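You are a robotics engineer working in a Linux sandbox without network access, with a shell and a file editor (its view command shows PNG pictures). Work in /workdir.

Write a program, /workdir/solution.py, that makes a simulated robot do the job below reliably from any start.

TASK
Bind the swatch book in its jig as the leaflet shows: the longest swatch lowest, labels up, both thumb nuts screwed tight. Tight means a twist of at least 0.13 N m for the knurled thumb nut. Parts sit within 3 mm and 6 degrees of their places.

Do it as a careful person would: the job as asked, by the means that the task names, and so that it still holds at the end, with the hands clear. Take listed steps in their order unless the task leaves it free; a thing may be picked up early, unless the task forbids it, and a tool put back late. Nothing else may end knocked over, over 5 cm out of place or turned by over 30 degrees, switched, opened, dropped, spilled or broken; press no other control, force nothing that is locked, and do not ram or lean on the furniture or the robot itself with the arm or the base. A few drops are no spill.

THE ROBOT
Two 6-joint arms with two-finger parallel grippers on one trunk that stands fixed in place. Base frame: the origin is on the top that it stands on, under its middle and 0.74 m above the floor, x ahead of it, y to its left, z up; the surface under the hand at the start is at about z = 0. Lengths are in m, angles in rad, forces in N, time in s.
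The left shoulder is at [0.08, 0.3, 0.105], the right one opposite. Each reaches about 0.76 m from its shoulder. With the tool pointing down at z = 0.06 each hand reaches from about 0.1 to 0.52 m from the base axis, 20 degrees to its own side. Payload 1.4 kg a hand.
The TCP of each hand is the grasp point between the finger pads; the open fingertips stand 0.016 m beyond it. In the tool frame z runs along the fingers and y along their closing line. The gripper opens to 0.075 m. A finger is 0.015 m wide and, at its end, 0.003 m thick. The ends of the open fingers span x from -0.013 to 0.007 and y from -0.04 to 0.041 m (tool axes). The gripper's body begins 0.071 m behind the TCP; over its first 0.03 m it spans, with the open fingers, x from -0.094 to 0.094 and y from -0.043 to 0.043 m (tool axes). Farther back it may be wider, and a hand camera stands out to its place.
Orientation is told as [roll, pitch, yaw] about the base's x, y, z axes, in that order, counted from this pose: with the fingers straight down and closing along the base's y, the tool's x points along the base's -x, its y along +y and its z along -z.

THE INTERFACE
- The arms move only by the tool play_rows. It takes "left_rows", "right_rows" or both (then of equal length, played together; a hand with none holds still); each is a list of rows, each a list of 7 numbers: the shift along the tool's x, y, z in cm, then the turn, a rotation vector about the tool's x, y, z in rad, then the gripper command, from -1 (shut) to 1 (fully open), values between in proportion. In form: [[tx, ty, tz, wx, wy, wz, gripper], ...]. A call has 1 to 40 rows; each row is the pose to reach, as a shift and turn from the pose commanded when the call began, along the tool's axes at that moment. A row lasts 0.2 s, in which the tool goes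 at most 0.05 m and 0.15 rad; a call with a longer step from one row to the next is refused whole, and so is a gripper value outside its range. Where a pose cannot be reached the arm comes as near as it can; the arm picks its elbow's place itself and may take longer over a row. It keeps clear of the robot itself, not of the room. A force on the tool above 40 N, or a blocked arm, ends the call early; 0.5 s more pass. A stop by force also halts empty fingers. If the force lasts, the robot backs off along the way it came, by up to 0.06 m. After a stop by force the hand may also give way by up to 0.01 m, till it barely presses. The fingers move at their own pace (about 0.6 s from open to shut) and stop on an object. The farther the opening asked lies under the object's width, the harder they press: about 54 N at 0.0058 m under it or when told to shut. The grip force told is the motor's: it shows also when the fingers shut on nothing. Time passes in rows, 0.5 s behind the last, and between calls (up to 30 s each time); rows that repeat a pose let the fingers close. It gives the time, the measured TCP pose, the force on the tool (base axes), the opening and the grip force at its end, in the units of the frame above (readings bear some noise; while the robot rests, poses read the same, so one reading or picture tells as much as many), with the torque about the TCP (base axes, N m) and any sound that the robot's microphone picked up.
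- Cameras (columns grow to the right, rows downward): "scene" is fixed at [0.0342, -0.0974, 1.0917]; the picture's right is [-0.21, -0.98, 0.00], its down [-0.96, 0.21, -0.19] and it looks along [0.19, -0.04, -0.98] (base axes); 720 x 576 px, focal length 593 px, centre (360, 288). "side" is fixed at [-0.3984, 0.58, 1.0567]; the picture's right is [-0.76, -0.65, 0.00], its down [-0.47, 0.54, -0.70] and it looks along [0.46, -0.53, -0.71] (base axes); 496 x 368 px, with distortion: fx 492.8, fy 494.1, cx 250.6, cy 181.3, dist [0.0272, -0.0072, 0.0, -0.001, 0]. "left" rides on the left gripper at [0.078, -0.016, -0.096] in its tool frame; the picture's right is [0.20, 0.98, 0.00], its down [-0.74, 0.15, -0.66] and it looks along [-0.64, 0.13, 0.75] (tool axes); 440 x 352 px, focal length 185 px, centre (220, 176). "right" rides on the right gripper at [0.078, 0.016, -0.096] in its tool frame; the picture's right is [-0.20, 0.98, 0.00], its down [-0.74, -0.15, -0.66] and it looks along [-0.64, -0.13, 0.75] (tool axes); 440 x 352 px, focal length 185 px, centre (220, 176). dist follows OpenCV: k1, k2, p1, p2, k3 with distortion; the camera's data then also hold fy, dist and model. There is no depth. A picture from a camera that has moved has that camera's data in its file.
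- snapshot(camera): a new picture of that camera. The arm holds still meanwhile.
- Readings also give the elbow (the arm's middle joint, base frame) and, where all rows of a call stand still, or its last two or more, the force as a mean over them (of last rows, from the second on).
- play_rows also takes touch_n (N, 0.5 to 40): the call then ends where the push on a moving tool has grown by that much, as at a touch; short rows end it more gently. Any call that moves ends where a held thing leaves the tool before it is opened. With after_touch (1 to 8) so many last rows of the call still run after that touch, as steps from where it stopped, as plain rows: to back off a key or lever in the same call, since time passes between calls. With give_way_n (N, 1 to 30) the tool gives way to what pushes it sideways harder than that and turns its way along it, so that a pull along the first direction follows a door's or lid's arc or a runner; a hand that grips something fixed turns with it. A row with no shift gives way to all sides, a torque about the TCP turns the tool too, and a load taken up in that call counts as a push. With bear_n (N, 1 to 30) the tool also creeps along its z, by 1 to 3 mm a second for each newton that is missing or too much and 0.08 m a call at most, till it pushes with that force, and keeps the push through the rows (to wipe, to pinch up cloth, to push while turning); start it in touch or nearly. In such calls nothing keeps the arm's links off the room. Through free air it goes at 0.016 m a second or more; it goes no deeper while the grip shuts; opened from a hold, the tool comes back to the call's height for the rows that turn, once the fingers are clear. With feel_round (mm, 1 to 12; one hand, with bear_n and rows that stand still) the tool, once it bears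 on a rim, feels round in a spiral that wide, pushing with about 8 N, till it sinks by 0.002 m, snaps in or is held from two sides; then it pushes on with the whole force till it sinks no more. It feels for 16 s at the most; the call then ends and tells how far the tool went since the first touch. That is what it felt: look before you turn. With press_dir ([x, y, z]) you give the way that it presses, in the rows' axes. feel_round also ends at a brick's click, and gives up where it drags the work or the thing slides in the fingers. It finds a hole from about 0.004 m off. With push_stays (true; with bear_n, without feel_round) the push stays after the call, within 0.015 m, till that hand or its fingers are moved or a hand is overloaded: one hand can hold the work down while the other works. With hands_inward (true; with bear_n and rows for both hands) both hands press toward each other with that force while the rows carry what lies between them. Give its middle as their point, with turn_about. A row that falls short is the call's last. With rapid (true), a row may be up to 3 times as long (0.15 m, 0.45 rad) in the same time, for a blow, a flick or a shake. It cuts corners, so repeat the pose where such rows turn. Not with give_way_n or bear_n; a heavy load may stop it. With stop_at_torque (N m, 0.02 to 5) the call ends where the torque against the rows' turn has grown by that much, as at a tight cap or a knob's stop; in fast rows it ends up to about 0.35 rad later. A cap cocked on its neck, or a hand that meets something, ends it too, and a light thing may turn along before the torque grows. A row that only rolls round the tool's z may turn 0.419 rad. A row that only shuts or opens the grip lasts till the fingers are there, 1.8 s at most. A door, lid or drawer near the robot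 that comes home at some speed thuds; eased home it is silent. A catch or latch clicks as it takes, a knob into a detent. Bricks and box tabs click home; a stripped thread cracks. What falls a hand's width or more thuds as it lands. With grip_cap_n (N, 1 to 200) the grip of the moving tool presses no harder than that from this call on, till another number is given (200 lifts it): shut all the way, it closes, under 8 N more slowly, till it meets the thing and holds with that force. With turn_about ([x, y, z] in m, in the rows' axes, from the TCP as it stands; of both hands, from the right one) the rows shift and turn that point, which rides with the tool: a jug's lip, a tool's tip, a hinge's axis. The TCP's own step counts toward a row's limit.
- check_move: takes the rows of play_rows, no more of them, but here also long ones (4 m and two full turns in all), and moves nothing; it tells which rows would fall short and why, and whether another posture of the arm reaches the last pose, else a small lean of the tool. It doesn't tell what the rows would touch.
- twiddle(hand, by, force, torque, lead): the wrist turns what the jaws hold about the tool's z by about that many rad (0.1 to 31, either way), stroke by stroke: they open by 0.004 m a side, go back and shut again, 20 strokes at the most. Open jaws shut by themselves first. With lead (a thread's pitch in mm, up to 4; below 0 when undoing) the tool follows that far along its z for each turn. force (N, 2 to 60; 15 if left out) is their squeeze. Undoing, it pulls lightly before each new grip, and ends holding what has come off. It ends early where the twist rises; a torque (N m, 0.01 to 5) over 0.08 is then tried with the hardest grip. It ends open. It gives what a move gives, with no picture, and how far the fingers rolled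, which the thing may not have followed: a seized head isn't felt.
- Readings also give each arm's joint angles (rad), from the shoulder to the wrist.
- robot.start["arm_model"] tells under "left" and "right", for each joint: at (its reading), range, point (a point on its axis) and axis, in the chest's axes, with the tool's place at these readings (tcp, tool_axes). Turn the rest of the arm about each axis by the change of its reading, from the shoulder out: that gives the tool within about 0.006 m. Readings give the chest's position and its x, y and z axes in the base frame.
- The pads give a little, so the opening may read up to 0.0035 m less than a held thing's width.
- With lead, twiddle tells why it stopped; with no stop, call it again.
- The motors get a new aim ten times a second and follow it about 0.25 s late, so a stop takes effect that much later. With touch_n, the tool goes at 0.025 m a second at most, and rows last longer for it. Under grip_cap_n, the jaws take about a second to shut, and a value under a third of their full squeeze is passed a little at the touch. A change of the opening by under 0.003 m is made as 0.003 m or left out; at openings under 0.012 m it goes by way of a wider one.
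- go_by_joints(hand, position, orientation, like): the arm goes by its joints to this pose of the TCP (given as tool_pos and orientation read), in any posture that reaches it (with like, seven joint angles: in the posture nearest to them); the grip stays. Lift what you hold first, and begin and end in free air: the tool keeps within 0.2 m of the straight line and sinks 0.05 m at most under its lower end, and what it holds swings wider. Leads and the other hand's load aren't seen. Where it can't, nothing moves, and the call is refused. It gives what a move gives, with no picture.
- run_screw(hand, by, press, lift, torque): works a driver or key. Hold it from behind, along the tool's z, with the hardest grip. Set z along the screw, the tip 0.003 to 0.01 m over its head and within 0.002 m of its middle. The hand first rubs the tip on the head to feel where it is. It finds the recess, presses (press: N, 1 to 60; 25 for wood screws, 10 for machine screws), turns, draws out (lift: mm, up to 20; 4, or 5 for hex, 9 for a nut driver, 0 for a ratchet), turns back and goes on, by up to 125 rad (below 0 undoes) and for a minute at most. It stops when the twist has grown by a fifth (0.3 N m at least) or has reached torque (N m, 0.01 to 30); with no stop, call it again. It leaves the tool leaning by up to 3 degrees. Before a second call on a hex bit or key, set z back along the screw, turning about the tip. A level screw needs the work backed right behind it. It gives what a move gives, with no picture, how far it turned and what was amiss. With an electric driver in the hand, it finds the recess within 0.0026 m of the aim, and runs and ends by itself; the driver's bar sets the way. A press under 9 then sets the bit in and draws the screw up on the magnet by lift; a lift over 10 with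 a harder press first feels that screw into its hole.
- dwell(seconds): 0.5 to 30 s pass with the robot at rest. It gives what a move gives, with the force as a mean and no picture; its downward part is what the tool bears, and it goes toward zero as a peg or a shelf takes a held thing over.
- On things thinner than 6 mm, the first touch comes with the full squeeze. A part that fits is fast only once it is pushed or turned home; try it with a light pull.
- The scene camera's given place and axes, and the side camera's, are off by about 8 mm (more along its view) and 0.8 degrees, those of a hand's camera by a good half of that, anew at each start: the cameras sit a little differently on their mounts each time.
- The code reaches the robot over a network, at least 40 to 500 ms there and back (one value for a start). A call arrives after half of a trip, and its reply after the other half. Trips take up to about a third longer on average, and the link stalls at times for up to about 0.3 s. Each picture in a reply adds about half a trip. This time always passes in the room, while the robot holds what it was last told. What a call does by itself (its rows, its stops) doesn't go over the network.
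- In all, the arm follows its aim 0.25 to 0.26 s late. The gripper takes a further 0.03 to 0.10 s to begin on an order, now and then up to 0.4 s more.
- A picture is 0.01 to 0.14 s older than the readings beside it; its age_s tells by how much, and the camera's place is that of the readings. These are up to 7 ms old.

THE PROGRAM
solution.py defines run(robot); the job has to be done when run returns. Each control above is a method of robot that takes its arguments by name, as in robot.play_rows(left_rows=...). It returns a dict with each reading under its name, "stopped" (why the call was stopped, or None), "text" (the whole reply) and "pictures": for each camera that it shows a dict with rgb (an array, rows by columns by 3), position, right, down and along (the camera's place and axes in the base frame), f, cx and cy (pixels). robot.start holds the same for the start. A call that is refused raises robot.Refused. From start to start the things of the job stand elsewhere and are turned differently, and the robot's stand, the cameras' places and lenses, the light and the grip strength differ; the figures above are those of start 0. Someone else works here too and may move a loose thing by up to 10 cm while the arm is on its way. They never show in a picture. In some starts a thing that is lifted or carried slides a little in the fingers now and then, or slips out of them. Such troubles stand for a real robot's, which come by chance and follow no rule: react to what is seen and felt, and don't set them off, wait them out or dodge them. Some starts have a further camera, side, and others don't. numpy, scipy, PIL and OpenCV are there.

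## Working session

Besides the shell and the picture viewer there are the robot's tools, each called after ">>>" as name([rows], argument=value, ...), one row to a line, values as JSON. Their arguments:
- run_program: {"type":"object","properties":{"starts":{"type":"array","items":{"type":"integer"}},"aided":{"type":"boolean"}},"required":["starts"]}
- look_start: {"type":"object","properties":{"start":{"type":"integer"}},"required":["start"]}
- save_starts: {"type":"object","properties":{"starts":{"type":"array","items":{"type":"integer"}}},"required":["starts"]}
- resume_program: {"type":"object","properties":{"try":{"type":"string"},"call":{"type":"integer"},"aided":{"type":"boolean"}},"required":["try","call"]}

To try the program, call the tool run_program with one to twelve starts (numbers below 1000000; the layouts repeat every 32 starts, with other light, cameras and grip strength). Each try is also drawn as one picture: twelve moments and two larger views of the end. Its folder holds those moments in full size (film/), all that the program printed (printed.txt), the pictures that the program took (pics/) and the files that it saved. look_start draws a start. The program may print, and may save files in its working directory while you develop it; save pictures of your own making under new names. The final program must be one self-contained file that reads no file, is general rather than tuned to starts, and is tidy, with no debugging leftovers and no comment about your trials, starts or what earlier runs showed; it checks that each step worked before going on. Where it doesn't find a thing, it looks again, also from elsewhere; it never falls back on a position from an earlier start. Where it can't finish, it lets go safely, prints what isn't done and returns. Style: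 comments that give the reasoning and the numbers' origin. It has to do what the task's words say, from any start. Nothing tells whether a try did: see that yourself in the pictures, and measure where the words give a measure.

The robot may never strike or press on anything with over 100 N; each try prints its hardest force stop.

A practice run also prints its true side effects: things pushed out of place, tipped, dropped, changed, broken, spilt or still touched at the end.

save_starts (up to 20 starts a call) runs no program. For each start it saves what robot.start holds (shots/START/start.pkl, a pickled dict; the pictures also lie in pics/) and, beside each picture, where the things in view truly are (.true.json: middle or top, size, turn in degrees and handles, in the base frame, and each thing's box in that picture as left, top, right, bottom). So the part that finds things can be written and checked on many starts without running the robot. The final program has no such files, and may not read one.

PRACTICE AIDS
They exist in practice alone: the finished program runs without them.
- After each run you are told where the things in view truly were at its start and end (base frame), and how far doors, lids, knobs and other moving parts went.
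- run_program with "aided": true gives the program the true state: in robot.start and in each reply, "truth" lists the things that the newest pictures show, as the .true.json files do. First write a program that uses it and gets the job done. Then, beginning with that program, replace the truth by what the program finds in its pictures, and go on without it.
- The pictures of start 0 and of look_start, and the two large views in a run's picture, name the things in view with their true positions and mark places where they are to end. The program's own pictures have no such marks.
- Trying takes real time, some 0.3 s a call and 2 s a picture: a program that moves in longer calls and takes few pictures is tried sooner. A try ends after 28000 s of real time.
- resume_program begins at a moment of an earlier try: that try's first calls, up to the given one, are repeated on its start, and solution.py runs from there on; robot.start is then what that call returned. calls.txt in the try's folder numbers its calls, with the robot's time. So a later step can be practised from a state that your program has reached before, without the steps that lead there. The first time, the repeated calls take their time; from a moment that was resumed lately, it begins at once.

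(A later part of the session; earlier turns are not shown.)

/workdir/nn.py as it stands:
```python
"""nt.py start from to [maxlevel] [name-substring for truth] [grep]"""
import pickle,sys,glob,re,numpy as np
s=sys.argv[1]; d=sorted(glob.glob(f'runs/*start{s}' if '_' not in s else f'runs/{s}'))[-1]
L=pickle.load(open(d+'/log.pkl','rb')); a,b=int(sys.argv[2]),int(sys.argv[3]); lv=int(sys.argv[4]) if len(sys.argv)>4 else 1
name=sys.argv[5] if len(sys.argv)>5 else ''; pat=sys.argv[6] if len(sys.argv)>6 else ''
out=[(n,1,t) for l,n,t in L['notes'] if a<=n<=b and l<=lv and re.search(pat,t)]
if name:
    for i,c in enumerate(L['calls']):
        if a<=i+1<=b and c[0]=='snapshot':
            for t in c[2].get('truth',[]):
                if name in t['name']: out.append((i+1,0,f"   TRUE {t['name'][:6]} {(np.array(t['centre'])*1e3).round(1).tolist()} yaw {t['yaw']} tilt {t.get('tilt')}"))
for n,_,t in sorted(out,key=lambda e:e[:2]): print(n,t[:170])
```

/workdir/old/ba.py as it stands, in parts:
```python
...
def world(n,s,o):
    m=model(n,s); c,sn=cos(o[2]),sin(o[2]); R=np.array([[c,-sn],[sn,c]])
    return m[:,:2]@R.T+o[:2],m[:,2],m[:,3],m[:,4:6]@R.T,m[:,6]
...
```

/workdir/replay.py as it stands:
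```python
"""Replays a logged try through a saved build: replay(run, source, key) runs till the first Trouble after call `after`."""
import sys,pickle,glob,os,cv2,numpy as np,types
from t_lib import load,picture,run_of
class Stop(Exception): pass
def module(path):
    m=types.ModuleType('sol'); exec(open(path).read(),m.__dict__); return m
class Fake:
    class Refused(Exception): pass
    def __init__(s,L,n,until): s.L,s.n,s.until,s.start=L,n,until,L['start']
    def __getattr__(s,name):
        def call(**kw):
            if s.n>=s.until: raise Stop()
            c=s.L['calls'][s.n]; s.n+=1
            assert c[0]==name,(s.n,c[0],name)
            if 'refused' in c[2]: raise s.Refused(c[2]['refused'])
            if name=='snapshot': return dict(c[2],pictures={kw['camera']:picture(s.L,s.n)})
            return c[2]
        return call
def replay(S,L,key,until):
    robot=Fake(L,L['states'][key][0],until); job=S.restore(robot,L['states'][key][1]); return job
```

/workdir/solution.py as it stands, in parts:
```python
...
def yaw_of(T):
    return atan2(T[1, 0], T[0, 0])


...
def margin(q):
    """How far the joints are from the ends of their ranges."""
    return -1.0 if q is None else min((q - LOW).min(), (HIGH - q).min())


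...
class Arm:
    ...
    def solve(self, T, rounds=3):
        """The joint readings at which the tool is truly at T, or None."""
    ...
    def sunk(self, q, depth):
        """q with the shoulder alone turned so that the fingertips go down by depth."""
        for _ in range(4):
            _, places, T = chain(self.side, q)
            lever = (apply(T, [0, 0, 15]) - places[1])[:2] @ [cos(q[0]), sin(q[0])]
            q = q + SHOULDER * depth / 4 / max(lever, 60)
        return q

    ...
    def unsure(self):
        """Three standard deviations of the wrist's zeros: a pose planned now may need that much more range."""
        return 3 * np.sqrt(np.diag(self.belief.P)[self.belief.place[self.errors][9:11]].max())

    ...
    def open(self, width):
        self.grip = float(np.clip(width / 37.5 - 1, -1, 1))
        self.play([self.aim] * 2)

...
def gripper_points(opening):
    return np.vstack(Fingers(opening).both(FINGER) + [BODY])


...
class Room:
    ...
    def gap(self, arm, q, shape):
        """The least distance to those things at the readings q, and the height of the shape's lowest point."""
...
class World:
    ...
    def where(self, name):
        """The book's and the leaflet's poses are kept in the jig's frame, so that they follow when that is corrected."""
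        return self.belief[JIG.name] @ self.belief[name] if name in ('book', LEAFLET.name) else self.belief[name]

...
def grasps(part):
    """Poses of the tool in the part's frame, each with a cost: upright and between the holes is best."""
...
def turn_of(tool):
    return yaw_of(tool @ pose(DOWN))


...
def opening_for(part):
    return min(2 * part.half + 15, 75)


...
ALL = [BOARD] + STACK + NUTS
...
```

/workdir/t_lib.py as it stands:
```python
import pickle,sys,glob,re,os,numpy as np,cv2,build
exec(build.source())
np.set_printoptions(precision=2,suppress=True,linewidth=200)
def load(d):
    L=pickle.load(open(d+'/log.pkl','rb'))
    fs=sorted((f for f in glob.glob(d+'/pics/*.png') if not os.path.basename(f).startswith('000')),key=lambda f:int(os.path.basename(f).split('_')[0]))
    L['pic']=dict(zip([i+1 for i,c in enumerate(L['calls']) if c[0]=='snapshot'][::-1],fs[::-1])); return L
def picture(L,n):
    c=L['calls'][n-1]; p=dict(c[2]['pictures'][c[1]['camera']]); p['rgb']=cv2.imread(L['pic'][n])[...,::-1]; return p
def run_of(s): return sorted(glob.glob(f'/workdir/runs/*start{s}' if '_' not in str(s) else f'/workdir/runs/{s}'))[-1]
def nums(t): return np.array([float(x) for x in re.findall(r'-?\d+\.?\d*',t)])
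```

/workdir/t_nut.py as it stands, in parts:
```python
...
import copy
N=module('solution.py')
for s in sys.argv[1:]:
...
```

```bash
cd /workdir; python nn.py 72 436 511 1 "" | cut -c1-170 | head -60; python nn.py 72 0 30 1 "" scene | cut -c1-120
```

```text
436   trim [0.62 -0.34 0.62 -0.41] h 6.1
437   trim [0.17 -0.42 0.17 -0.50] h 6.2
438   trim [0.07 -0.09 0.07 -0.16] h 6.2
439   enter 0.00 0.00 depth 7.0 at [-0.95 -0.70 -7.0 -0.81 2.6 -0.15] F [-2.6 -1.10 1.80]
440   find binding strip score 0.78 0.75 agree 0.72 0.72 off [1.08 -0.05 -0.82 -0.02 0.78 0.30]
440   held [-0.82 -0.00 15.2] [0.05 1.22 -0.26] 5.7
440   enter 0.00 0.00 depth 7.0 at [-0.74 -0.67 -7.0 -0.87 3.2 -0.12] F [-2.6 -1.10 1.80]
441 PUT binding strip [-0.05 -0.36 0.37 0.03 0.20 -0.24]
446   find binding strip score 0.86 0.85 agree 0.69 0.74 off [0.43 -0.86 -1.94 -0.42 1.30 -0.27]
446   in place binding strip off [0.43 -0.86 -1.94 -0.42 1.30 -0.27]
446   find jig score 0.72 0.71 agree 1.00 1.00 off [0.33 -0.51 -0.15 0.04 -0.19 -0.10]
446   jig True 4.3
446   posts 0.81 1.84 [-0.08 -0.06 -0.00 0.00 0.00 0.25]
446 TROUBLE the first thumb nut is out of reach
452 scene first thumb nut 0.72 [270.4 -188.3 56.1] -0.00 in sight 1.00
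452 PICK first thumb nut right cost 0.13 G 0.00 -0.00 flip False
458   find jig score 0.77 0.75 agree 0.92 0.94 off [0.99 0.19 0.12 -0.32 0.52 -0.19]
458   jig True 8.7
458   posts 0.77 2.6 [-0.28 -0.05 -0.00 0.00 -0.00 0.11]
460   find jig score 0.77 0.74 agree 0.94 0.94 off [-0.84 -0.22 -0.47 -0.46 0.85 -0.12]
460   jig True 11.2
460   posts 0.47 11.2 [-0.33 -0.09 -0.00 0.00 -0.00 0.10]
466   find jig score 0.79 0.78 agree 0.91 0.83 off [0.47 -0.62 0.37 0.26 0.18 -0.33]
466   jig True 7.0
466   posts 0.71 10.7 [-0.01 0.11 0.00 -0.00 -0.00 0.03]
468   find jig score 0.79 0.78 agree 0.90 0.84 off [0.44 -0.33 0.04 -0.32 -0.08 -0.49]
468   jig True 8.5
468   posts 0.66 1.58 [0.00 0.13 0.01 -0.00 -0.00 0.01]
473   find first thumb nut score 0.70 0.07 agree 0.39 0.25 off [2.4 -0.38 -2.8 0.00 -0.00 0.00]
473 TROUBLE the first thumb nut is not where it was
477 scene first thumb nut 0.71 [583.0 -464.7 0.00] -0.00 in sight 1.00
477 TROUBLE the first thumb nut is out of reach
478 scene first thumb nut 0.66 [583.1 -464.7 0.00] -0.00 in sight 1.00
478 TROUBLE the first thumb nut is out of reach
479 scene first thumb nut 0.64 [583.1 -464.6 0.00] -0.00 in sight 1.00
479 TROUBLE the first thumb nut is out of reach
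480 scene first thumb nut 0.62 [583.2 -464.6 0.00] -0.00 in sight 1.00
480 TROUBLE the first thumb nut is out of reach
481 scene first thumb nut 0.62 [270.5 -188.1 56.1] -0.00 in sight 1.00
481 PICK first thumb nut right cost 0.18 G 0.00 -0.00 flip False
487   find jig score 0.77 0.74 agree 0.95 0.94 off [0.60 0.38 0.17 -0.01 0.21 -0.03]
487   jig True 4.0
487   posts 0.70 4.2 [-0.09 0.12 0.02 -0.00 -0.00 -0.09]
489   find jig score 0.77 0.75 agree 0.95 0.91 off [-0.08 0.06 -0.20 -0.14 0.54 -0.15]
489   jig True 3.3
489   posts 0.64 4.5 [-0.17 0.06 0.03 -0.00 -0.00 -0.09]
495   find jig score 0.78 0.78 agree 0.95 0.94 off [0.00 -0.36 0.16 0.44 -0.09 -0.48]
495   jig True 5.8
495   posts 0.80 6.8 [-0.09 0.13 0.03 -0.00 -0.00 -0.11]
497   find jig score 0.78 0.78 agree 0.92 0.92 off [0.89 0.01 -0.08 0.18 -0.29 -0.33]
497   jig True 12.1
497   posts 0.63 4.5 [-0.05 0.14 0.03 -0.00 -0.00 -0.06]
503   find first thumb nut score 0.76 0.19 agree 0.42 0.29 off [-0.45 0.09 -0.08 -0.00 -0.00 -0.00]
503 TROUBLE the first thumb nut is not where it was
507 scene first thumb nut 0.62 [583.2 -464.5 0.00] 0.00 in sight 1.00
507 TROUBLE the first thumb nut is out of reach
508 scene first thumb nut 0.62 [583.3 -464.6 0.00] 0.00 in sight 1.00
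508 TROUBLE the first thumb nut is out of reach
509 scene first thumb nut 0.62 [583.2 -464.5 0.00] 0.00 in sight 1.00
509 TROUBLE the first thumb nut is out of reach
11 scene blue swatch 0.74 [239.8 10.2 12.0] -0.21 in sight 1.00
11 scene green swatch 0.77 [261.5 188.8 12.0] -0.22 in sight 1.00
11 scene red swatch 0.73 [283.0 -338.4 12.0] 0.02 in sight 1.00
11 scene orange swatch 0.72 [227.1 108.0 12.0] -0.22 in sight 1.00
11 scene yellow swatch 0.73 [272.4 -592.2 12.0] 0.02 in sight 1.00
11 scene pink swatch 0.77 [176.7 -56.5 12.0] -0.23 in sight 1.00
11 scene back board 0.82 [389.7 135.9 0.00] -1.86 in sight 1.00
11 scene black swatch 0.67 [299.1 -511.5 12.0] 0.02 in sight 1.00
11 scene white swatch 0.91 [268.1 -430.5 8.0] -3.1 in sight 1.00
11 scene header card 0.77 [422.1 -321.2 12.0] 2.9 in sight 1.00
11 scene binding strip 0.84 [405.3 -398.7 12.0] 2.9 in sight 1.00
11 scene first thumb nut 0.81 [579.3 -470.8 -0.00] 0.00 in sight 1.00
11 scene second thumb nut 0.81 [432.9 -576.5 -0.00] 0.00 in sight 1.00
```

View /workdir/runs/020_start72/film.png

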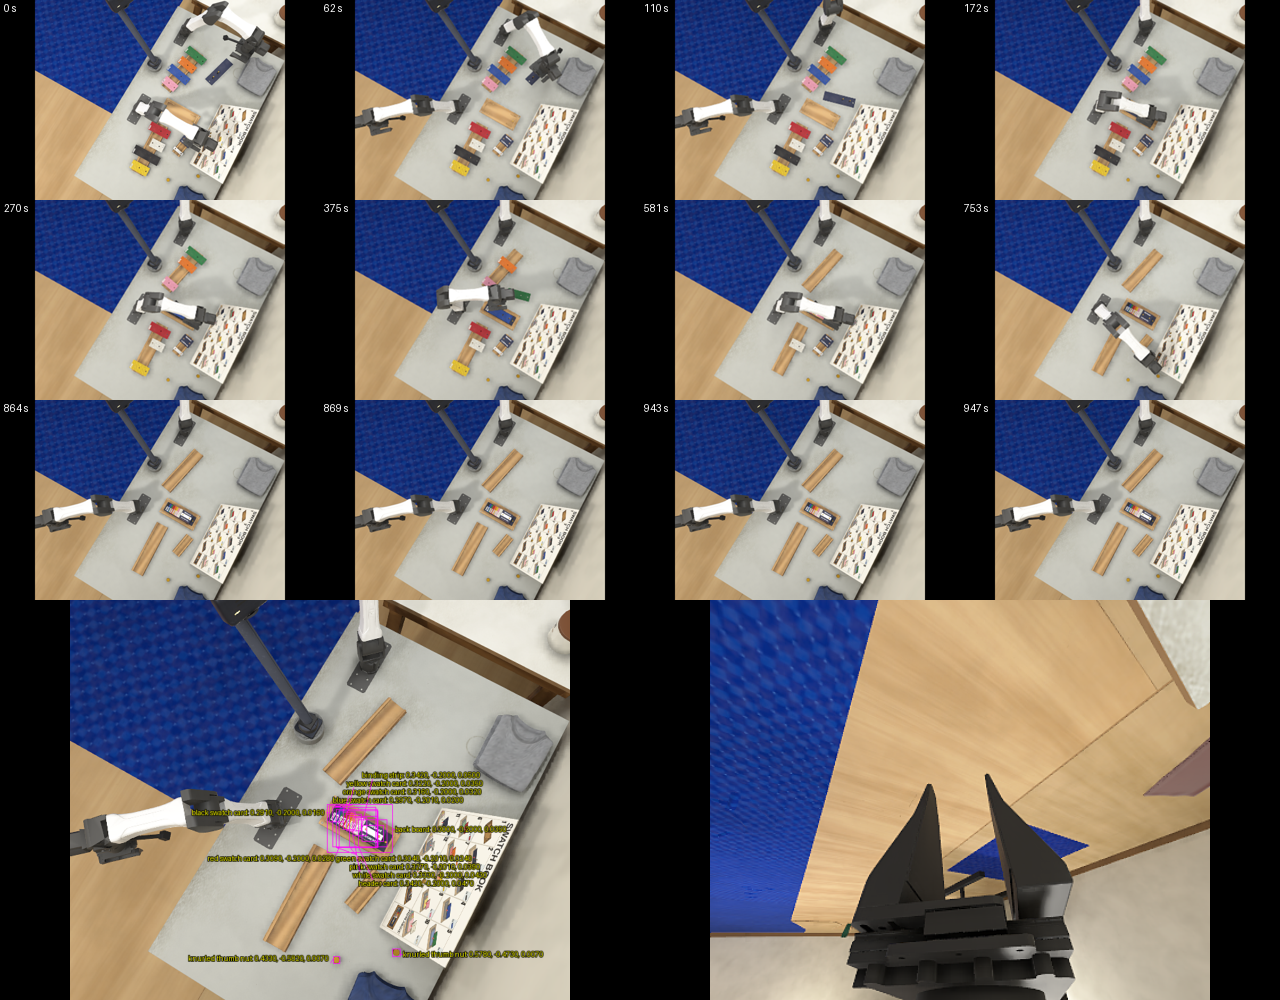

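```bash
cd /workdir; cat > t_reach.py <<'E'
from replay import *
S=module('solution.py'); L=load(run_of(sys.argv[1])); job=replay(S,L,int(sys.argv[2]),10**6)
part=S.ALL[int(sys.argv[2])]; lies=job.belief[part.name]; print(lies[:3,3], job.world.where('leaflet')[:3,3], S.yaw_of(job.world.where('leaflet')))
fingers=S.gripper_points(S.opening_for(part))
for arm in job.arms[1:]:
    print('unsure',arm.unsure())
    for G,c in S.grasps(part):
        q=arm.solve(lies@G,1)
        if q is None: continue
        if S.margin(q)>-0.1: print(round(np.degrees(S.turn_of(G))),round(np.degrees(np.arcsin(-G[0,2]))),'margin %.2f'%S.margin(q),'gap',np.round(job.room.gap(arm,q,fingers)),np.round(job.room.gap(arm,arm.sunk(q,-35),fingers)),q.round(2))
E
python t_reach.py 72 11; python - <<'E'
import json,glob,numpy as np
for s in range(32):
    t=json.load(open(glob.glob(f'/workdir/shots/{s}/pics/*scene*.true.json')[0]))
    t=t if isinstance(t,list) else t.get('things',t)
    out=[]
    for x in t:
        if 'nut' in x['name']:
            c=np.array(x['centre'])*1e3; out.append((c[:2].round().tolist(), round(min(np.hypot(c[0]-60,c[1]-300),np.hypot(c[0]-60,c[1]+300)))))
    print(s,out)
E
```

```text
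[ 582.69 -464.82    0.  ] [ 497.34 -215.93    2.47] 0.02220936108679048
unsure 0.009399681747678251
0 -20 margin 0.35 gap [-3.  4.] [-2. 39.] [-0.32  1.11 -1.04  1.18  0.09 -0.28]
0 -30 margin 0.80 gap [-3.  4.] [-3. 39.] [-0.34  0.84 -0.48  0.74  0.15 -0.28]
0 -42 margin 1.22 gap [-3.  4.] [-3. 36.] [-0.37  0.67 -0.09  0.32  0.22 -0.26]
30 -26 margin 0.51 gap [-16.   4.] [-12.  38.] [-0.39  0.98 -0.76  1.03  0.38 -0.82]
30 -35 margin 0.84 gap [-4.  4.] [11. 38.] [-0.44  0.83 -0.41  0.7   0.56 -0.8 ]
90 0 margin 0.11 gap [-94.   4.] [-81.  38.] [-0.08  1.26 -1.13  1.42 -0.53 -1.64]
-60 -14 margin 0.58 gap [-51.   4.] [-38.  38.] [-0.25  0.94 -0.68  0.96 -0.39  0.75]
-60 -20 margin 0.93 gap [-54.   4.] [-44.  38.] [-0.19  0.79 -0.33  0.6  -0.55  0.73]
-30 -17 margin 0.37 gap [-22.   4.] [-11.  39.] [-0.3   1.1  -1.01  1.16 -0.09  0.23]
-30 -26 margin 0.82 gap [-19.   4.] [-16.  39.] [-0.29  0.83 -0.46  0.71 -0.14  0.22]
-30 -35 margin 1.24 gap [-23.   4.] [-21.  36.] [-0.27  0.66 -0.07  0.29 -0.19  0.21]
0 [([433.0, -322.0], 374)]
1 [([412.0, -427.0], 374), ([453.0, -414.0], 409)]
2 [([394.0, -287.0], 334), ([439.0, 145.0], 409)]
3 [([413.0, -127.0], 393), ([290.0, -264.0], 233)]
4 [([366.0, -396.0], 321), ([371.0, -262.0], 313)]
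5 [([469.0, -57.0], 476), ([84.0, -135.0], 167)]
6 [([457.0, -210.0], 407), ([372.0, -68.0], 389)]
7 [([444.0, 37.0], 465), ([456.0, 157.0], 421)]
8 [([433.0, -582.0], 468), ([578.0, -473.0], 546)]
9 [([75.0, -496.0], 197), ([390.0, -590.0], 439)]
10 [([433.0, -222.0], 381), ([463.0, -317.0], 403)]
11 [([428.0, -339.0], 370), ([432.0, -449.0], 401)]
12 [([128.0, -255.0], 82), ([402.0, -419.0], 362)]
13 [([99.0, -524.0], 227), ([293.0, -283.0], 234)]
14 [([456.0, -134.0], 429), ([679.0, -321.0], 619)]
15 [([38.0, -108.0], 193), ([439.0, -276.0], 380)]
16 [([468.0, -195.0], 421), ([350.0, -504.0], 355)]
17 [([521.0, -32.0], 533), ([461.0, -193.0], 415)]
18 [([255.0, -264.0], 198), ([427.0, -538.0], 437)]
19 [([285.0, -236.0], 234), ([299.0, -154.0], 280)]
20 [([355.0, -449.0], 330), ([382.0, -113.0], 372)]
21 [([282.0, -679.0], 439), ([461.0, -562.0], 479)]
22 [([460.0, -224.0], 407), ([94.0, -458.0], 162)]
23 [([138.0, -213.0], 117), ([474.0, -259.0], 416)]
24 [([341.0, 125.0], 331), ([538.0, -82.0], 525)]
25 [([398.0, -450.0], 370), ([417.0, -507.0], 413)]
26 [([330.0, -164.0], 302), ([445.0, -449.0], 413)]
27 [([391.0, -225.0], 339), ([500.0, -83.0], 491)]
28 [([384.0, -240.0], 330), ([352.0, -314.0], 292)]
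29 [([355.0, -81.0], 367), ([405.0, -111.0], 393)]
30 [([410.0, -313.0], 350), ([328.0, -443.0], 304)]
31 [([402.0, -291.0], 342), ([433.0, -342.0], 375)]
```

```bash
cd /workdir; python nn.py 76 120 215 1 "green" "^(PICK|PUT|MISS|  enter|  held|  jig|  posts|  slid|  find)" | cut -c1-160
```

```text
120    TRUE green  [186.0, 382.0, 14.0] yaw -86.0 tilt 0
120   find blue swatch score 0.81 0.81 agree 0.81 0.81 off [-0.47 0.45 0.31 -0.28 -0.30 -0.21]
122    TRUE green  [186.0, 382.0, 14.0] yaw -86.0 tilt 0
122   find blue swatch score 0.77 0.77 agree 0.91 0.91 off [-0.73 -0.25 -0.29 -0.88 -0.09 -0.22]
124    TRUE green  [186.0, 382.0, 14.0] yaw -86.0 tilt 0
124   find blue swatch score 0.73 0.73 agree 0.89 0.89 off [-0.51 -0.17 0.29 -0.19 -0.23 -0.18]
127    TRUE green  [186.0, 382.0, 14.0] yaw -86.0 tilt 0
127   find blue swatch score 0.70 0.67 agree 0.91 0.91 off [-0.79 -0.01 0.41 -0.15 -0.07 0.06]
127   held [0.91 0.00 13.7] [-0.56 0.57 -0.08] 0.97
132    TRUE green  [186.0, 382.0, 14.0] yaw -86.0 tilt 0
132   find blue swatch score 0.71 0.68 agree 1.00 1.00 off [-0.09 -0.04 0.14 -0.19 0.02 -0.03]
132   held [0.92 -0.01 13.6] [-0.49 0.61 -0.07] 0.15
132   find jig score 0.62 0.60 agree 1.00 1.00 off [0.00 -0.10 0.47 -0.00 -0.08 -0.28]
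132   jig True 2.6
135    TRUE green  [186.0, 382.0, 14.0] yaw -86.0 tilt 0
135   find blue swatch score 0.71 0.69 agree 1.00 1.00 off [0.07 0.02 -0.08 -0.15 0.04 0.04]
135   held [0.90 -0.00 13.6] [-0.43 0.60 -0.08] 0.12
135   find jig score 0.62 0.60 agree 0.94 1.00 off [0.03 -0.69 0.15 -0.01 0.13 0.63]
135   jig True 6.6
137   enter 0.00 0.00 depth 6.3 at [-0.02 0.91 -6.3 1.39 1.35 -0.18] F [-5.4 4.4 -1.50]
138    TRUE green  [186.0, 382.0, 14.0] yaw -86.0 tilt 0
138   find blue swatch score 0.72 0.69 agree 0.88 0.88 off [-0.06 0.00 -0.00 -0.21 -0.04 -0.01]
138   held [0.91 -0.00 13.6] [-0.37 0.54 -0.09] 0.17
138   enter 0.00 0.00 depth 6.3 at [-0.05 0.91 -6.3 1.32 1.32 -0.18] F [-5.4 4.4 -1.50]
139 PUT blue swatch [1.19 -0.84 0.05 -0.01 -0.10 -0.21]
144    TRUE green  [186.0, 382.0, 14.0] yaw -86.0 tilt 0
144   find blue swatch score 0.79 0.78 agree 0.83 0.83 off [-1.44 -1.37 4.4 0.54 3.9 0.68]
144   find jig score 0.76 0.75 agree 0.93 0.93 off [-0.87 -0.31 0.46 0.01 -0.16 -0.23]
144   jig True 4.0
144   posts 0.74 1.92 [0.63 -0.02 0.01 -0.00 0.00 0.11]
144 PICK green swatch left cost 0.09 G 0.00 -0.00 flip False
149    TRUE green  [186.0, 382.0, 14.0] yaw -86.0 tilt 0
149   find green swatch score 0.81 0.80 agree 0.90 0.90 off [0.19 -0.36 0.93 1.01 -0.18 -0.36]
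151    TRUE green  [186.0, 382.0, 14.0] yaw -86.0 tilt 0
151   find green swatch score 0.80 0.79 agree 0.91 0.91 off [0.00 -0.64 0.16 0.05 -0.42 -0.70]
153    TRUE green  [186.0, 382.0, 14.0] yaw -86.0 tilt 0
153   find green swatch score 0.74 0.72 agree 0.92 0.92 off [-0.85 -0.23 0.16 0.08 -0.66 0.09]
157    TRUE green  [186.0, 381.0, 14.0] yaw -86.0 tilt 0
157   find green swatch score 0.70 0.68 agree 0.92 0.92 off [-0.61 0.04 0.31 -0.24 -0.03 0.24]
157   held [2.1 0.04 16.2] [0.19 -0.62 -0.23] 0.68
162    TRUE green  [304.0, 1.0, 64.0] yaw -90.0 tilt 0
162   find green swatch score 0.72 0.70 agree 1.00 1.00 off [-0.12 -0.03 0.12 -0.23 0.82 -0.01]
162   held [2.2 0.03 16.1] [0.30 -0.09 -0.23] 2.8
162   find jig score 0.62 0.61 agree 1.00 1.00 off [0.00 -0.85 0.22 -0.04 -0.10 -0.35]
162   jig True 7.3
167   enter 0.00 0.00 depth 2.8 at [-0.10 0.04 -2.8 -0.49 1.50 0.22] F [-3.8 3.7 -0.30]
168   enter 0.00 0.00 depth 4.0 at [-0.11 0.06 -4.0 -0.32 1.70 0.22] F [-1.50 2.2 1.90]
169    TRUE green  [304.0, 0.0, 60.0] yaw -90.0 tilt 1
169   find green swatch score 0.74 0.71 agree 0.94 0.94 off [-0.07 -0.09 -0.11 -0.04 0.16 -0.19]
169   held [2.2 0.00 16.2] [0.29 0.03 -0.17] 1.11
169   enter 0.00 0.00 depth 4.1 at [-0.16 0.03 -4.1 -0.33 1.81 0.16] F [-1.50 2.2 1.90]
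169 MISS green swatch 0.00 0.00
172    TRUE green  [303.0, 0.0, 68.0] yaw -90.0 tilt 1
172   find green swatch score 0.72 0.69 agree 1.00 1.00 off [0.06 0.02 -0.02 0.16 0.32 0.06]
172   held [2.2 0.01 16.2] [0.25 0.21 -0.18] 0.51
172   find jig score 0.62 0.60 agree 1.00 1.00 off [-0.02 0.94 -0.21 0.04 0.06 0.21]
172   jig True 8.4
179    TRUE green  [306.0, 0.0, 67.0] yaw -90.0 tilt 1
179   find green swatch score 0.72 0.69 agree 0.97 0.97 off [-0.02 -0.04 0.00 -0.02 -0.03 -0.10]
179   held [2.2 -0.00 16.2] [0.26 0.21 -0.15] 0.19
179   find jig score 0.61 0.61 agree 1.00 1.00 off [0.01 -0.82 0.19 -0.02 -0.02 -0.05]
179   jig True 7.6
181   enter 1.50 0.00 depth 2.1 at [1.62 0.63 -2.1 -0.25 0.66 -0.11] F [-1.50 1.10 3.7]
182   enter 1.50 0.00 depth 2.5 at [1.59 0.57 -2.5 -0.20 0.77 -0.10] F [-2.2 2.8 2.6]
183    TRUE green  [304.0, 0.0, 61.0] yaw -90.0 tilt 0
183   find green swatch score 0.72 0.70 agree 0.90 0.90 off [0.07 -0.07 -0.15 0.14 0.07 -0.12]
183   held [2.2 -0.02 16.2] [0.22 0.24 -0.13] 0.57
183   enter 1.50 0.00 depth 2.6 at [1.59 0.55 -2.6 -0.17 0.81 -0.13] F [-2.2 2.8 2.6]
183 MISS green swatch 1.50 0.00
186    TRUE green  [304.0, -1.0, 67.0] yaw -90.0 tilt 1
186   find green swatch score 0.72 0.69 agree 0.98 0.98 off [0.26 0.01 -0.24 0.21 0.21 0.01]
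186   held [2.1 -0.02 16.2] [0.19 0.31 -0.13] 0.51
186   find jig score 0.61 0.60 agree 0.97 0.97 off [-0.00 0.45 -0.11 0.02 0.05 0.21]
186   jig True 2.8
190   enter 0.75 -1.30 depth 1.46 at [1.28 -1.45 -1.46 -0.70 0.33 -0.04] F [-0.80 0.70 2.8]
191   enter 0.75 -1.30 depth 2.1 at [1.00 -1.20 -2.1 -0.56 0.49 -0.05] F [-3.9 2.7 2.6]
192    TRUE green  [304.0, -2.0, 62.0] yaw -90.0 tilt 0
192   find green swatch score 0.73 0.70 agree 0.93 0.93 off [0.07 -0.01 -0.15 0.28 0.00 -0.07]
192   held [2.1 -0.02 16.3] [0.13 0.32 -0.11] 0.46
192   enter 0.75 -1.30 depth 2.2 at [1.01 -1.20 -2.2 -0.50 0.49 -0.06] F [-3.9 2.7 2.6]
192 MISS green swatch 0.75 -1.30
195    TRUE green  [302.0, 0.0, 68.0] yaw -90.0 tilt 1
195   find green swatch score 0.72 0.69 agree 0.97 0.97 off [0.07 0.04 -0.05 0.25 0.17 0.00]
195   held [2.1 -0.01 16.3] [0.08 0.42 -0.10] 0.42
195   find jig score 0.61 0.61 agree 1.00 1.00 off [-0.03 0.89 -0.22 0.04 0.02 -0.00]
195   jig True 6.3
202    TRUE green  [304.0, 1.0, 68.0] yaw -90.0 tilt 1
202   find green swatch score 0.72 0.69 agree 1.00 1.00 off [-0.05 -0.01 0.03 -0.00 -0.09 -0.03]
202   held [2.1 -0.01 16.3] [0.09 0.41 -0.10] 0.05
202   find jig score 0.62 0.61 agree 1.00 1.00 off [-0.01 0.15 -0.03 0.00 -0.12 -0.55]
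202   jig True 2.9
203   enter 0.75 1.30 depth 1.71 at [0.75 1.73 -1.71 0.59 -0.12 -0.08] F [-1.90 2.9 3.8]
204   enter 0.75 1.30 depth 2.0 at [0.52 1.57 -2.0 0.55 0.06 -0.08] F [-4.7 4.2 2.4]
205    TRUE green  [303.0, 2.0, 62.0] yaw -90.0 tilt 0
205   find green swatch score 0.73 0.70 agree 0.92 0.92 off [-0.15 -0.06 0.18 0.05 0.85 0.22]
205   held [2.2 -0.03 16.2] [0.08 0.94 -0.15] 4.2
205   enter 0.75 1.30 depth 1.97 at [0.47 1.56 -1.97 0.55 0.59 -0.04] F [-4.7 4.2 2.4]
205 MISS green swatch 0.75 1.30
208    TRUE green  [302.0, -1.0, 69.0] yaw -90.0 tilt 1
208   find green swatch score 0.70 0.68 agree 1.00 1.00 off [0.06 0.05 -0.06 -0.10 0.01 0.02]
208   held [2.2 -0.02 16.2] [0.09 0.92 -0.15] 0.16
208   find jig score 0.60 0.59 agree 0.94 0.94 off [0.03 -1.09 0.26 -0.03 0.03 0.22]
208   jig True 12.6
211   enter -1.50 0.00 depth 1.77 at [-1.73 0.34 -1.77 0.46 0.37 0.10] F [-3.2 4.0 2.1]
212   enter -1.50 0.00 depth 2.1 at [-1.70 0.29 -2.1 0.49 0.42 0.11] F [-3.3 3.8 4.7]
213    TRUE green  [301.0, 0.0, 62.0] yaw -90.0 tilt 0
213   find green swatch score 0.73 0.71 agree 0.83 0.87 off [0.05 -0.00 -0.13 -0.04 0.09 -0.07]
213   held [2.2 -0.02 16.3] [0.10 0.96 -0.14] 0.26
213   enter -1.50 0.00 depth 2.1 at [-1.70 0.30 -2.1 0.49 0.47 0.09] F [-3.3 3.8 4.7]
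213 MISS green swatch -1.50 0.00
```

```bash
cd /workdir; cat > t_enter2.py <<'E'
from t_lib import *
for d in sorted(glob.glob('runs/'+sys.argv[1]+'_*')):
    if len(sys.argv)>2 and d.split('start')[1] not in sys.argv[2].split(','): continue
    L=load(d); notes=L['notes']; part=None; arm=None
    for k,(l,n,t) in enumerate(notes):
        if t.startswith('PICK'): part=t[5:].split(' left')[0].split(' right')[0]; arm='L' if ' left ' in t else 'R'; g=t.split(' G ')[1][:22]
        if t.startswith('  enter') and L['calls'][n-1][0]=='snapshot':
            tr={x['name']:x for x in L['calls'][n-1][2]['truth']}
            me=next((x for nme,x in tr.items() if nme.startswith(part[:6])),None); b=tr.get('back board')
            v=nums(t); P=next(p for p in ALL if p.name==part)
            if me is None: continue
            c=np.array(me['centre'])*1e3; yaw=np.radians(me['yaw']+90); org=c[:2]-(P.x0+P.x1)/2*np.array([np.cos(yaw),np.sin(yaw)])
            if b is not None and part!='back board': B=np.array(b['centre'][:2])*1e3+[41.5,0]
            elif part=='back board': B=np.array([np.round(c[0]/50)*50+41.5+.5,np.round(c[1]/50)*50])
            miss=notes[k+1][2].startswith('MISS')
            if miss or v[0] or v[1] or 'all' in sys.argv: print(d[-2:],n,arm,part[:6],'peck',v[:2],'depth',v[2],'at',v[3:5],'rot',v[6:9],'true',c[:2]-(P.x0+P.x1)/2*np.array([1,0])-B,'z',round(c[2]-P.thick/2-59.6,1),'yaw',me['yaw'],'MISS' if miss else 'in')
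E
python t_enter2.py 020 | cut -c1-150
```

```text
71 49 L back b peck [0. 0.] depth 0.18 at [0.68 0.05] rot [-0.   -0.66  0.08] true [-2.5 -1. ] z -19.4 yaw -90.0 MISS
71 58 L back b peck [1.5 0. ] depth 6.8 at [0.78 0.7 ] rot [1.07 1.47 0.11] true [-0.5 -1. ] z -26.4 yaw -90.0 in
73 130 R blue s peck [0. 0.] depth 1.46 at [-0.56  0.69] rot [-0.7   0.77  0.1 ] true [-1.  2.] z 0.4 yaw -90.0 MISS
73 139 R blue s peck [1.5 0. ] depth 2.5 at [ 1.23 -0.31] rot [-1.43  0.28  0.1 ] true [-1.  0.] z -9.6 yaw -90.0 MISS
73 146 R blue s peck [ 0.75 -1.3 ] depth 9.0 at [-0.64 -2.3 ] rot [-3.1   2.6  -0.37] true [-1.  0.] z -7.6 yaw -90.0 in
73 200 L green  peck [0. 0.] depth 1.69 at [ 1.27 -0.81] rot [ 0.18 -0.42 -0.08] true [0. 0.] z -1.6 yaw -90.0 MISS
73 212 L green  peck [1.5 0. ] depth 0.68 at [1.68 0.64] rot [ 0.79 -0.78 -0.19] true [1. 1.] z -0.6 yaw -90.0 MISS
73 223 L green  peck [ 0.75 -1.3 ] depth 6.4 at [ 1.06 -0.81] rot [ 1.73  0.38 -0.07] true [1. 0.] z -6.6 yaw -90.0 in
73 302 L orange peck [0. 0.] depth 0.51 at [-0.04  0.55] rot [-0.09  0.79 -0.08] true [-1.  0.] z 0.4 yaw -90.0 MISS
73 316 L orange peck [1.5 0. ] depth 2.0 at [1.2  0.78] rot [0.34 0.27 0.05] true [0. 1.] z -1.6 yaw -90.0 MISS
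73 327 L orange peck [ 0.75 -1.3 ] depth 2.5 at [ 0.64 -0.57] rot [-0.1   0.46  0.22] true [-1.  0.] z -7.6 yaw -90.0 MISS
73 343 L orange peck [0.75 1.3 ] depth 1.31 at [1.26 1.49] rot [ 0.14 -0.19  0.07] true [1. 2.] z 0.4 yaw -90.0 MISS
73 351 L orange peck [-1.5  0. ] depth 1.2 at [-1.16 -0.12] rot [-0.52  0.81 -0.1 ] true [-2.  0.] z 0.4 yaw -90.0 MISS
73 362 L orange peck [-0.75 -1.3 ] depth 1.0 at [-0.84 -0.74] rot [-0.03  0.16  0.4 ] true [-2. -1.] z 0.4 yaw -90.0 MISS
73 369 L orange peck [-0.75  1.3 ] depth 1.22 at [-0.37  1.5 ] rot [ 0.19 -0.19  0.18] true [-1.  2.] z 0.4 yaw -90.0 MISS
73 384 L orange peck [ 2.2 -1.3] depth 1.16 at [ 2.3  -1.55] rot [ 0.08 -0.98 -0.06] true [ 2. -1.] z -0.6 yaw -90.0 MISS
73 399 L orange peck [3. 0.] depth 1.58 at [3.2  0.05] rot [ 1.3  -0.46  0.16] true [2. 0.] z 0.4 yaw -90.0 MISS
73 414 L orange peck [2.2 1.3] depth 15.6 at [1.94 2.3 ] rot [ 3.4   1.65 -0.02] true [1. 0.] z -14.6 yaw -90.0 in
76 169 L green  peck [0. 0.] depth 4.1 at [-0.16  0.03] rot [-0.33  1.81  0.16] true [1. 0.] z -1.6 yaw -90.0 MISS
76 183 L green  peck [1.5 0. ] depth 2.6 at [1.59 0.55] rot [-0.17  0.81 -0.13] true [1. 0.] z -0.6 yaw -90.0 MISS
76 192 L green  peck [ 0.75 -1.3 ] depth 2.2 at [ 1.01 -1.2 ] rot [-0.5   0.49 -0.06] true [ 1. -2.] z 0.4 yaw -90.0 MISS
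76 205 L green  peck [0.75 1.3 ] depth 1.97 at [0.47 1.56] rot [ 0.55  0.59 -0.04] true [0. 2.] z 0.4 yaw -90.0 MISS
76 213 L green  peck [-1.5  0. ] depth 2.1 at [-1.7  0.3] rot [0.49 0.47 0.09] true [-2.  0.] z 0.4 yaw -90.0 MISS
76 227 L green  peck [-0.75 -1.3 ] depth 2.9 at [-0.52 -0.84] rot [0.   0.15 0.06] true [-1. -1.] z -0.6 yaw -90.0 MISS
76 236 L green  peck [-0.75  1.3 ] depth 1.84 at [-0.65  1.36] rot [0.66 1.33 0.33] true [0. 2.] z 0.4 yaw -90.0 MISS
76 249 L green  peck [ 2.2 -1.3] depth 2.3 at [ 3.1  -1.18] rot [0.24 0.55 0.14] true [ 3. -1.] z 0.4 yaw -90.0 MISS
76 258 L green  peck [3. 0.] depth 2.3 at [ 3.8  -0.39] rot [ 0.5   0.36 -0.2 ] true [3. 0.] z 0.4 yaw -90.0 MISS
76 268 L green  peck [2.2 1.3] depth 2.2 at [2.8  0.25] rot [0.28 0.24 0.02] true [3. 0.] z 0.4 yaw -90.0 MISS
76 278 L green  peck [-2.2 -1.3] depth 2.2 at [-1.87 -0.8 ] rot [ 0.85  0.28 -0.02] true [-2. -1.] z 0.4 yaw -90.0 MISS
76 293 L green  peck [-2.2  1.3] depth 2.3 at [-1.44  0.71] rot [ 0.61 -0.26 -0.01] true [-2.  1.] z 0.4 yaw -90.0 MISS
76 303 L green  peck [ 0.  -2.6] depth 2.3 at [ 0.47 -2.2 ] rot [-0.51  0.04 -0.15] true [ 0. -2.] z 0.4 yaw -90.0 MISS
76 311 L green  peck [ 1.5 -2.6] depth 2.1 at [ 2.2 -2.7] rot [-0.65  0.03  0.08] true [ 2. -2.] z 0.4 yaw -90.0 MISS
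77 349 R yellow peck [0. 0.] depth 3.5 at [-2.1  -1.12] rot [-1.28  2.8  -0.08] true [0. 0.] z -4.6 yaw -90.0 MISS
77 359 R yellow peck [1.5 0. ] depth 5.5 at [ 1.12 -0.66] rot [-0.85  0.59 -0.17] true [1. 0.] z -4.6 yaw -90.0 in
82 389 R bindin peck [0. 0.] depth -0.12 at [2.6  0.27] rot [-0.66 -0.4  -0.35] true [3.5 1. ] z 0.4 yaw -90.0 MISS
82 397 R bindin peck [1.5 0. ] depth 0.29 at [ 2.3  -0.38] rot [-0.77  0.94  0.02] true [3.5 0. ] z 0.4 yaw -90.0 MISS
82 405 R bindin peck [ 0.75 -1.3 ] depth -0.36 at [ 1.02 -1.42] rot [-0.85  1.69 -0.05] true [ 2.5 -1. ] z 0.4 yaw -90.0 MISS
82 414 R bindin peck [0.75 1.3 ] depth 0.12 at [1.26 0.91] rot [0.14 0.11 0.17] true [2.5 2. ] z 0.4 yaw -90.0 MISS
82 426 R bindin peck [-1.5  0. ] depth 5.6 at [-1.59 -0.34] rot [-0.96  3.8  -0.19] true [-0.5  1. ] z -5.6 yaw -90.0 in
84 82 L back b peck [0. 0.] depth 3.7 at [ 0.26 -0.36] rot [0.59 1.4  0.84] true [ 0.5 -1. ] z -22.4 yaw -89.0 MISS
84 97 L back b peck [1.5 0. ] depth 2.9 at [ 1.47 -0.7 ] rot [ 0.66 -6.   -0.55] true [ 2.5 -1. ] z -21.4 yaw -90.0 MISS
84 117 L back b peck [ 0.75 -1.3 ] depth 0.54 at [ 4.3  -1.45] rot [ 0.38 -1.24  1.26] true [ 3.5 -2. ] z -18.4 yaw -89.0 MISS
84 136 L back b peck [0.75 1.3 ] depth 6.8 at [-2.    0.86] rot [ 0.81 -2.9  -0.69] true [0.5 0. ] z -26.4 yaw -90.0 in
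84 222 L blue s peck [0. 0.] depth 3.1 at [0.55 0.14] rot [0.5  0.59 0.03] true [0. 1.] z -1.6 yaw -90.0 MISS
84 234 L blue s peck [1.5 0. ] depth 1.51 at [2.1  0.32] rot [0.13 0.21 0.02] true [2. 1.] z 0.4 yaw -90.0 MISS
84 243 L blue s peck [ 0.75 -1.3 ] depth 6.9 at [ 0.91 -0.73] rot [0.58 1.84 0.08] true [ 1. -1.] z -4.6 yaw -90.0 in
84 274 L green  peck [0. 0.] depth 1.14 at [-0.01  0.82] rot [ 0.14  1.36 -0.  ] true [-2.  2.] z 0.4 yaw -90.0 MISS
84 284 L green  peck [1.5 0. ] depth 1.95 at [1.6  0.39] rot [-0.43 -0.04  0.09] true [-1.  1.] z -0.6 yaw -90.0 MISS
84 296 L green  peck [ 0.75 -1.3 ] depth 2.3 at [ 0.83 -1.06] rot [-0.65  0.37  0.13] true [-1.  0.] z -0.6 yaw -90.0 MISS
84 310 L green  peck [0.75 1.3 ] depth 1.26 at [1.05 1.08] rot [-0.33 -0.18  0.07] true [0. 2.] z 0.4 yaw -90.0 MISS
84 322 L green  peck [-1.5  0. ] depth 1.16 at [-0.8  -0.11] rot [-0.63  1.29 -0.04] true [-2.  1.] z 1.4 yaw -90.0 MISS
84 339 L green  peck [-0.75 -1.3 ] depth 1.56 at [-0.35 -1.2 ] rot [-0.41  1.25 -0.19] true [-2.  0.] z 0.4 yaw -90.0 MISS
84 347 L green  peck [-0.75  1.3 ] depth 1.67 at [-0.38  1.46] rot [ 0.31  0.59 -0.01] true [-2.  3.] z 0.4 yaw -90.0 MISS
84 363 L green  peck [ 2.2 -1.3] depth 12.7 at [ 1.93 -0.28] rot [2.   1.84 0.17] true [0. 1.] z -11.6 yaw -90.0 in
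84 447 L orange peck [0. 0.] depth 3.4 at [0.6  0.37] rot [-0.04  0.98 -0.11] true [0. 1.] z -1.6 yaw -90.0 MISS
84 454 L orange peck [1.5 0. ] depth 5.6 at [1.68 0.72] rot [ 0.83  1.   -0.04] true [1. 1.] z -4.6 yaw -90.0 in
85 365 R bindin peck [0. 0.] depth -0.64 at [1.03 0.23] rot [-0.38  2.1   0.01] true [2.5 1. ] z 0.4 yaw -89.0 MISS
85 378 R bindin peck [1.5 0. ] depth 0.23 at [1.89 0.4 ] rot [-0.25  0.97  0.04] true [2.5 1. ] z 0.4 yaw -89.0 MISS
85 389 R bindin peck [ 0.75 -1.3 ] depth -0.12 at [ 1.39 -1.27] rot [-1.1   1.73 -0.14] true [ 2.5 -1. ] z 0.4 yaw -89.0 MISS
85 397 R bindin peck [0.75 1.3 ] depth 0.03 at [1.62 1.66] rot [-1.18  0.6   0.27] true [2.5 1. ] z 0.4 yaw -89.0 MISS
85 405 R bindin peck [-1.5  0. ] depth 6.4 at [-1.25  0.22] rot [-1.75  3.    0.15] true [-0.5  1. ] z -6.6 yaw -89.0 in
```

```bash
cd /workdir; python t_enter2.py 020 70,71,72,73,76,77,79,81,82,83,84,85 all | grep "peck \[0. 0.\]" | sort -s -k4,4 | cut -c1-130 | sed 's/peck \[0. 0.\]//; s/yaw//' | grep -E "bindin|header|white|black"; cat t_enter.py
```

```text
70 442 L bindin  depth 4.7 at [-0.6   0.11] rot [  1.39 -10.5   -0.55] true [-0.5  0. ] z -6.6  -90.0 in
71 433 L bindin  depth 8.3 at [-0.59  0.31] rot [ 0.52 -3.3  -0.4 ] true [-0.5  0. ] z -6.6  -90.0 in
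72 440 R bindin  depth 7.0 at [-0.74 -0.67] rot [-0.87  3.2  -0.12] true [-0.5  0. ] z -6.6  -90.0 in
73 575 R bindin  depth 6.9 at [ 0.01 -0.64] rot [-1.   -2.7   0.47] true [-0.5  0. ] z -5.6  -90.0 in
77 482 R bindin  depth 6.0 at [ 0.24 -0.67] rot [-1.37  0.83  0.16] true [0.5 0. ] z -4.6  -90.0 in
79 408 L bindin  depth 8.4 at [-0.39  0.45] rot [0.76 2.7  0.1 ] true [-0.5  0. ] z -7.6  -90.0 in
81 414 L bindin  depth 9.4 at [-0.44  0.4 ] rot [ 1.65  4.6  -0.12] true [-0.5  0. ] z -8.6  -90.0 in
82 389 R bindin  depth -0.12 at [2.6  0.27] rot [-0.66 -0.4  -0.35] true [3.5 1. ] z 0.4  -90.0 MISS
83 375 L bindin  depth 9.4 at [-1.47  0.75] rot [ 1.48  2.5  -0.6 ] true [-0.5  0. ] z -8.6  -90.0 in
84 625 R bindin  depth 5.7 at [ 0.2  -0.32] rot [-0.96  1.44 -0.29] true [-0.5  0. ] z -4.6  -91.0 in
85 365 R bindin  depth -0.64 at [1.03 0.23] rot [-0.38  2.1   0.01] true [2.5 1. ] z 0.4  -89.0 MISS
70 92 L black   depth 6.0 at [-1.09  0.41] rot [0.94 2.8  0.12] true [0. 1.] z -3.6  -90.0 in
71 136 L black   depth 7.8 at [-0.74  0.28] rot [0.15 2.8  0.14] true [0. 0.] z -5.6  -90.0 in
72 120 R black   depth 10.6 at [-0.88 -0.37] rot [-1.16  3.8  -0.06] true [-1.  0.] z -8.6  -90.0 in
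73 103 R black   depth 5.6 at [-0.38 -0.72] rot [-0.34  1.75  0.11] true [0. 0.] z -3.6  -90.0 in
76 96 R black   depth 5.2 at [ 0.42 -0.13] rot [-1.26  0.29 -0.15] true [0. 0.] z -4.6  -90.0 in
77 122 R black   depth 6.5 at [ 0.21 -0.47] rot [-0.8   3.2  -0.24] true [ 0. -1.] z -4.6  -90.0 in
79 98 L black   depth 6.0 at [0.02 0.16] rot [1.24 2.5  0.13] true [0. 0.] z -3.6  -90.0 in
81 88 L black   depth 5.8 at [-0.08  0.19] rot [0.34 2.7  0.12] true [0. 1.] z -3.6  -90.0 in
82 116 R black   depth 5.4 at [ 0.3  -0.16] rot [-0.46  1.93 -0.2 ] true [0. 0.] z -4.6  -90.0 in
83 112 L black   depth 8.0 at [-1.37  0.84] rot [ 1.38  3.9  -0.07] true [0. 0.] z -5.6  -90.0 in
84 178 R black   depth 8.6 at [-0.36 -0.79] rot [-2.1   3.6  -0.05] true [-1. -1.] z -5.6  -90.0 in
85 81 R black   depth 5.7 at [-0.75 -0.27] rot [-0.67  3.4  -0.22] true [-1.  0.] z -3.6  -90.0 in
70 405 L header  depth 5.9 at [-3.    0.28] rot [ 0.55 -1.29 -0.58] true [-0.5  1. ] z -6.1  -90.0 in
71 406 L header  depth 7.9 at [-0.6  0.9] rot [ 1.   -1.39 -0.06] true [-0.5  1. ] z -7.1  -90.0 in
72 413 R header  depth 6.4 at [-0.48 -0.5 ] rot [-0.45  2.   -0.03] true [-0.5  0. ] z -6.1  -90.0 in
73 550 R header  depth 6.0 at [-0.72 -0.59] rot [-1.18  1.76 -0.19] true [-0.5  0. ] z -5.1  -90.0 in
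77 455 R header  depth 9.1 at [-0.82 -1.19] rot [-1.4   2.3   0.04] true [-0.5  0. ] z -8.1  -90.0 in
79 368 L header  depth 6.9 at [-0.26  0.18] rot [0.51 2.   0.01] true [-0.5  0. ] z -6.1  -90.0 in
81 376 L header  depth 5.2 at [-2.8   0.66] rot [ 0.05 -2.4  -0.15] true [-0.5  1. ] z -5.1  -90.0 in
82 344 R header  depth 7.1 at [-0.37 -0.54] rot [-0.79  2.7   0.15] true [-0.5  1. ] z -6.1  -90.0 in
83 345 L header  depth 7.1 at [-1.28  0.36] rot [ 0.98  3.2  -0.12] true [-0.5  0. ] z -6.1  -90.0 in
84 599 R header  depth 7.8 at [ 0.1  -0.85] rot [-2.    2.1  -0.01] true [-0.5 -1. ] z -7.1  -91.0 in
85 334 R header  depth 6.5 at [-0.61 -0.44] rot [-1.22  2.7   0.15] true [-0.5  0. ] z -6.1  -89.0 in
70 375 L white   depth 5.1 at [-0.21  0.15] rot [ 0.05  0.51 -0.06] true [-1.  1.] z -4.6  -90.0 in
71 379 L white   depth 7.8 at [0.05 0.36] rot [0.01 3.8  0.14] true [0. 1.] z -6.6  -90.0 in
72 387 R white   depth 9.5 at [-1.03 -0.64] rot [-0.89  3.1  -0.08] true [0. 0.] z -8.6  -90.0 in
73 517 R white   depth 5.2 at [-0.42 -0.76] rot [-0.61  1.16  0.15] true [1. 0.] z -4.6  -90.0 in
76 552 R white   depth 5.0 at [-0.07 -0.55] rot [-0.74  1.65  0.05] true [ 1. -1.] z -2.6  -90.0 in
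77 423 R white   depth 7.8 at [ 0.94 -1.11] rot [-2.7   0.87 -0.11] true [ 1. -1.] z -6.6  -90.0 in
79 339 L white   depth 6.9 at [-0.49  0.35] rot [2.5  1.31 0.17] true [0. 0.] z -5.6  -90.0 in
81 347 L white   depth 6.8 at [-0.55  0.17] rot [0.94 1.63 0.04] true [-1.  0.] z -5.6  -90.0 in
82 313 R white   depth 9.1 at [-1.1  -0.37] rot [-1.33  2.1  -0.12] true [-1.  0.] z -8.6  -90.0 in
83 316 L white   depth 5.3 at [-0.93  0.28] rot [ 0.3   1.48 -0.25] true [-1.  0.] z -3.6  -90.0 in
84 560 R white   depth 7.5 at [ 0.2  -0.49] rot [-1.61  0.98  0.06] true [0. 0.] z -6.6  -91.0 in
85 305 R white   depth 7.8 at [-0.5  -0.32] rot [-0.31 -5.6  -0.  ] true [0. 0.] z -7.6  -90.0 in
import pickle,sys,glob,re,numpy as np
from math import *
CX={'back':-41.5,'blac':35.5-86,'blue':35.5-80,'gree':35.5-74,'red ':35.5-68,'oran':35.5-62,'yell':35.5-56,'pink':35.5-50,'whit':35.5-44,'head':0,'bind':0}
def nums(t): return [float(x) for x in re.findall(r'-?\d+\.?\d*',t)]
rows=[]
for d in sorted(glob.glob('runs/'+sys.argv[1]+'_*')):
    L=pickle.load(open(d+'/log.pkl','rb')); part=None; boardT=None
    snaps=[(i+1,c[2].get('truth',[])) for i,c in enumerate(L['calls']) if c[0]=='snapshot']
    N=L['notes']
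    for k,(l,n,t) in enumerate(N):
        if t.startswith('PICK'): part=t[5:9]; arm='left' if ' left ' in t else 'right'; G=t.split(' G ')[1]
        if t.startswith('  enter'):
            v=nums(t); tr=next(x for m,x in snaps if m>n)
            me=next((x for x in tr if x['name'].startswith(part) and 'leaflet' not in x['name']),None)
            res=next(x[2] for x in N[k:] if x[2].startswith(('MISS','PUT','TROUBLE')))
            bd=[x for m,xs in snaps for x in xs if x['name']=='back board' and m>n and x['centre'][2]<0.0356 and x['centre'][2]>0.034]
            if me is None or not bd: continue
            b=bd[0]; yaw=radians(round((b['yaw']+90)/45)*45); R=np.array([[cos(yaw),sin(yaw)],[-sin(yaw),cos(yaw)]])
            ref=np.array(b['centre'][:2])*1e3
            off=R@(np.array(me['centre'][:2])*1e3-ref)-[CX[part]+41.5,0]
            rows.append((d[-2:],part,arm,G,v[:2],v[2],v[3:9],off,me['centre'][2]*1e3,me['yaw']-b['yaw'],res[:4],n,nums(res)[-1]))
if __name__=='__main__':
  for r in rows:
    if len(sys.argv)<3 or r[1].strip() in sys.argv[2].split(','):
        print(r[0],r[11],r[1],r[2][0],r[3].replace('flip ','')[:14].ljust(14),'try %4.1f %4.1f'%tuple(r[4]),'depth %4.1f'%r[5],'bel %4.1f %4.1f tilt %4.1f %4.1f yaw %4.1f'%(r[6][0],r[6][1],*r[6][3:6]),'true %4.1f %4.1f z %2.0f yaw %2.0f'%(*r[7],r[8],r[9]),r[10],r[12] if r[10]=='MISS' else '')
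```

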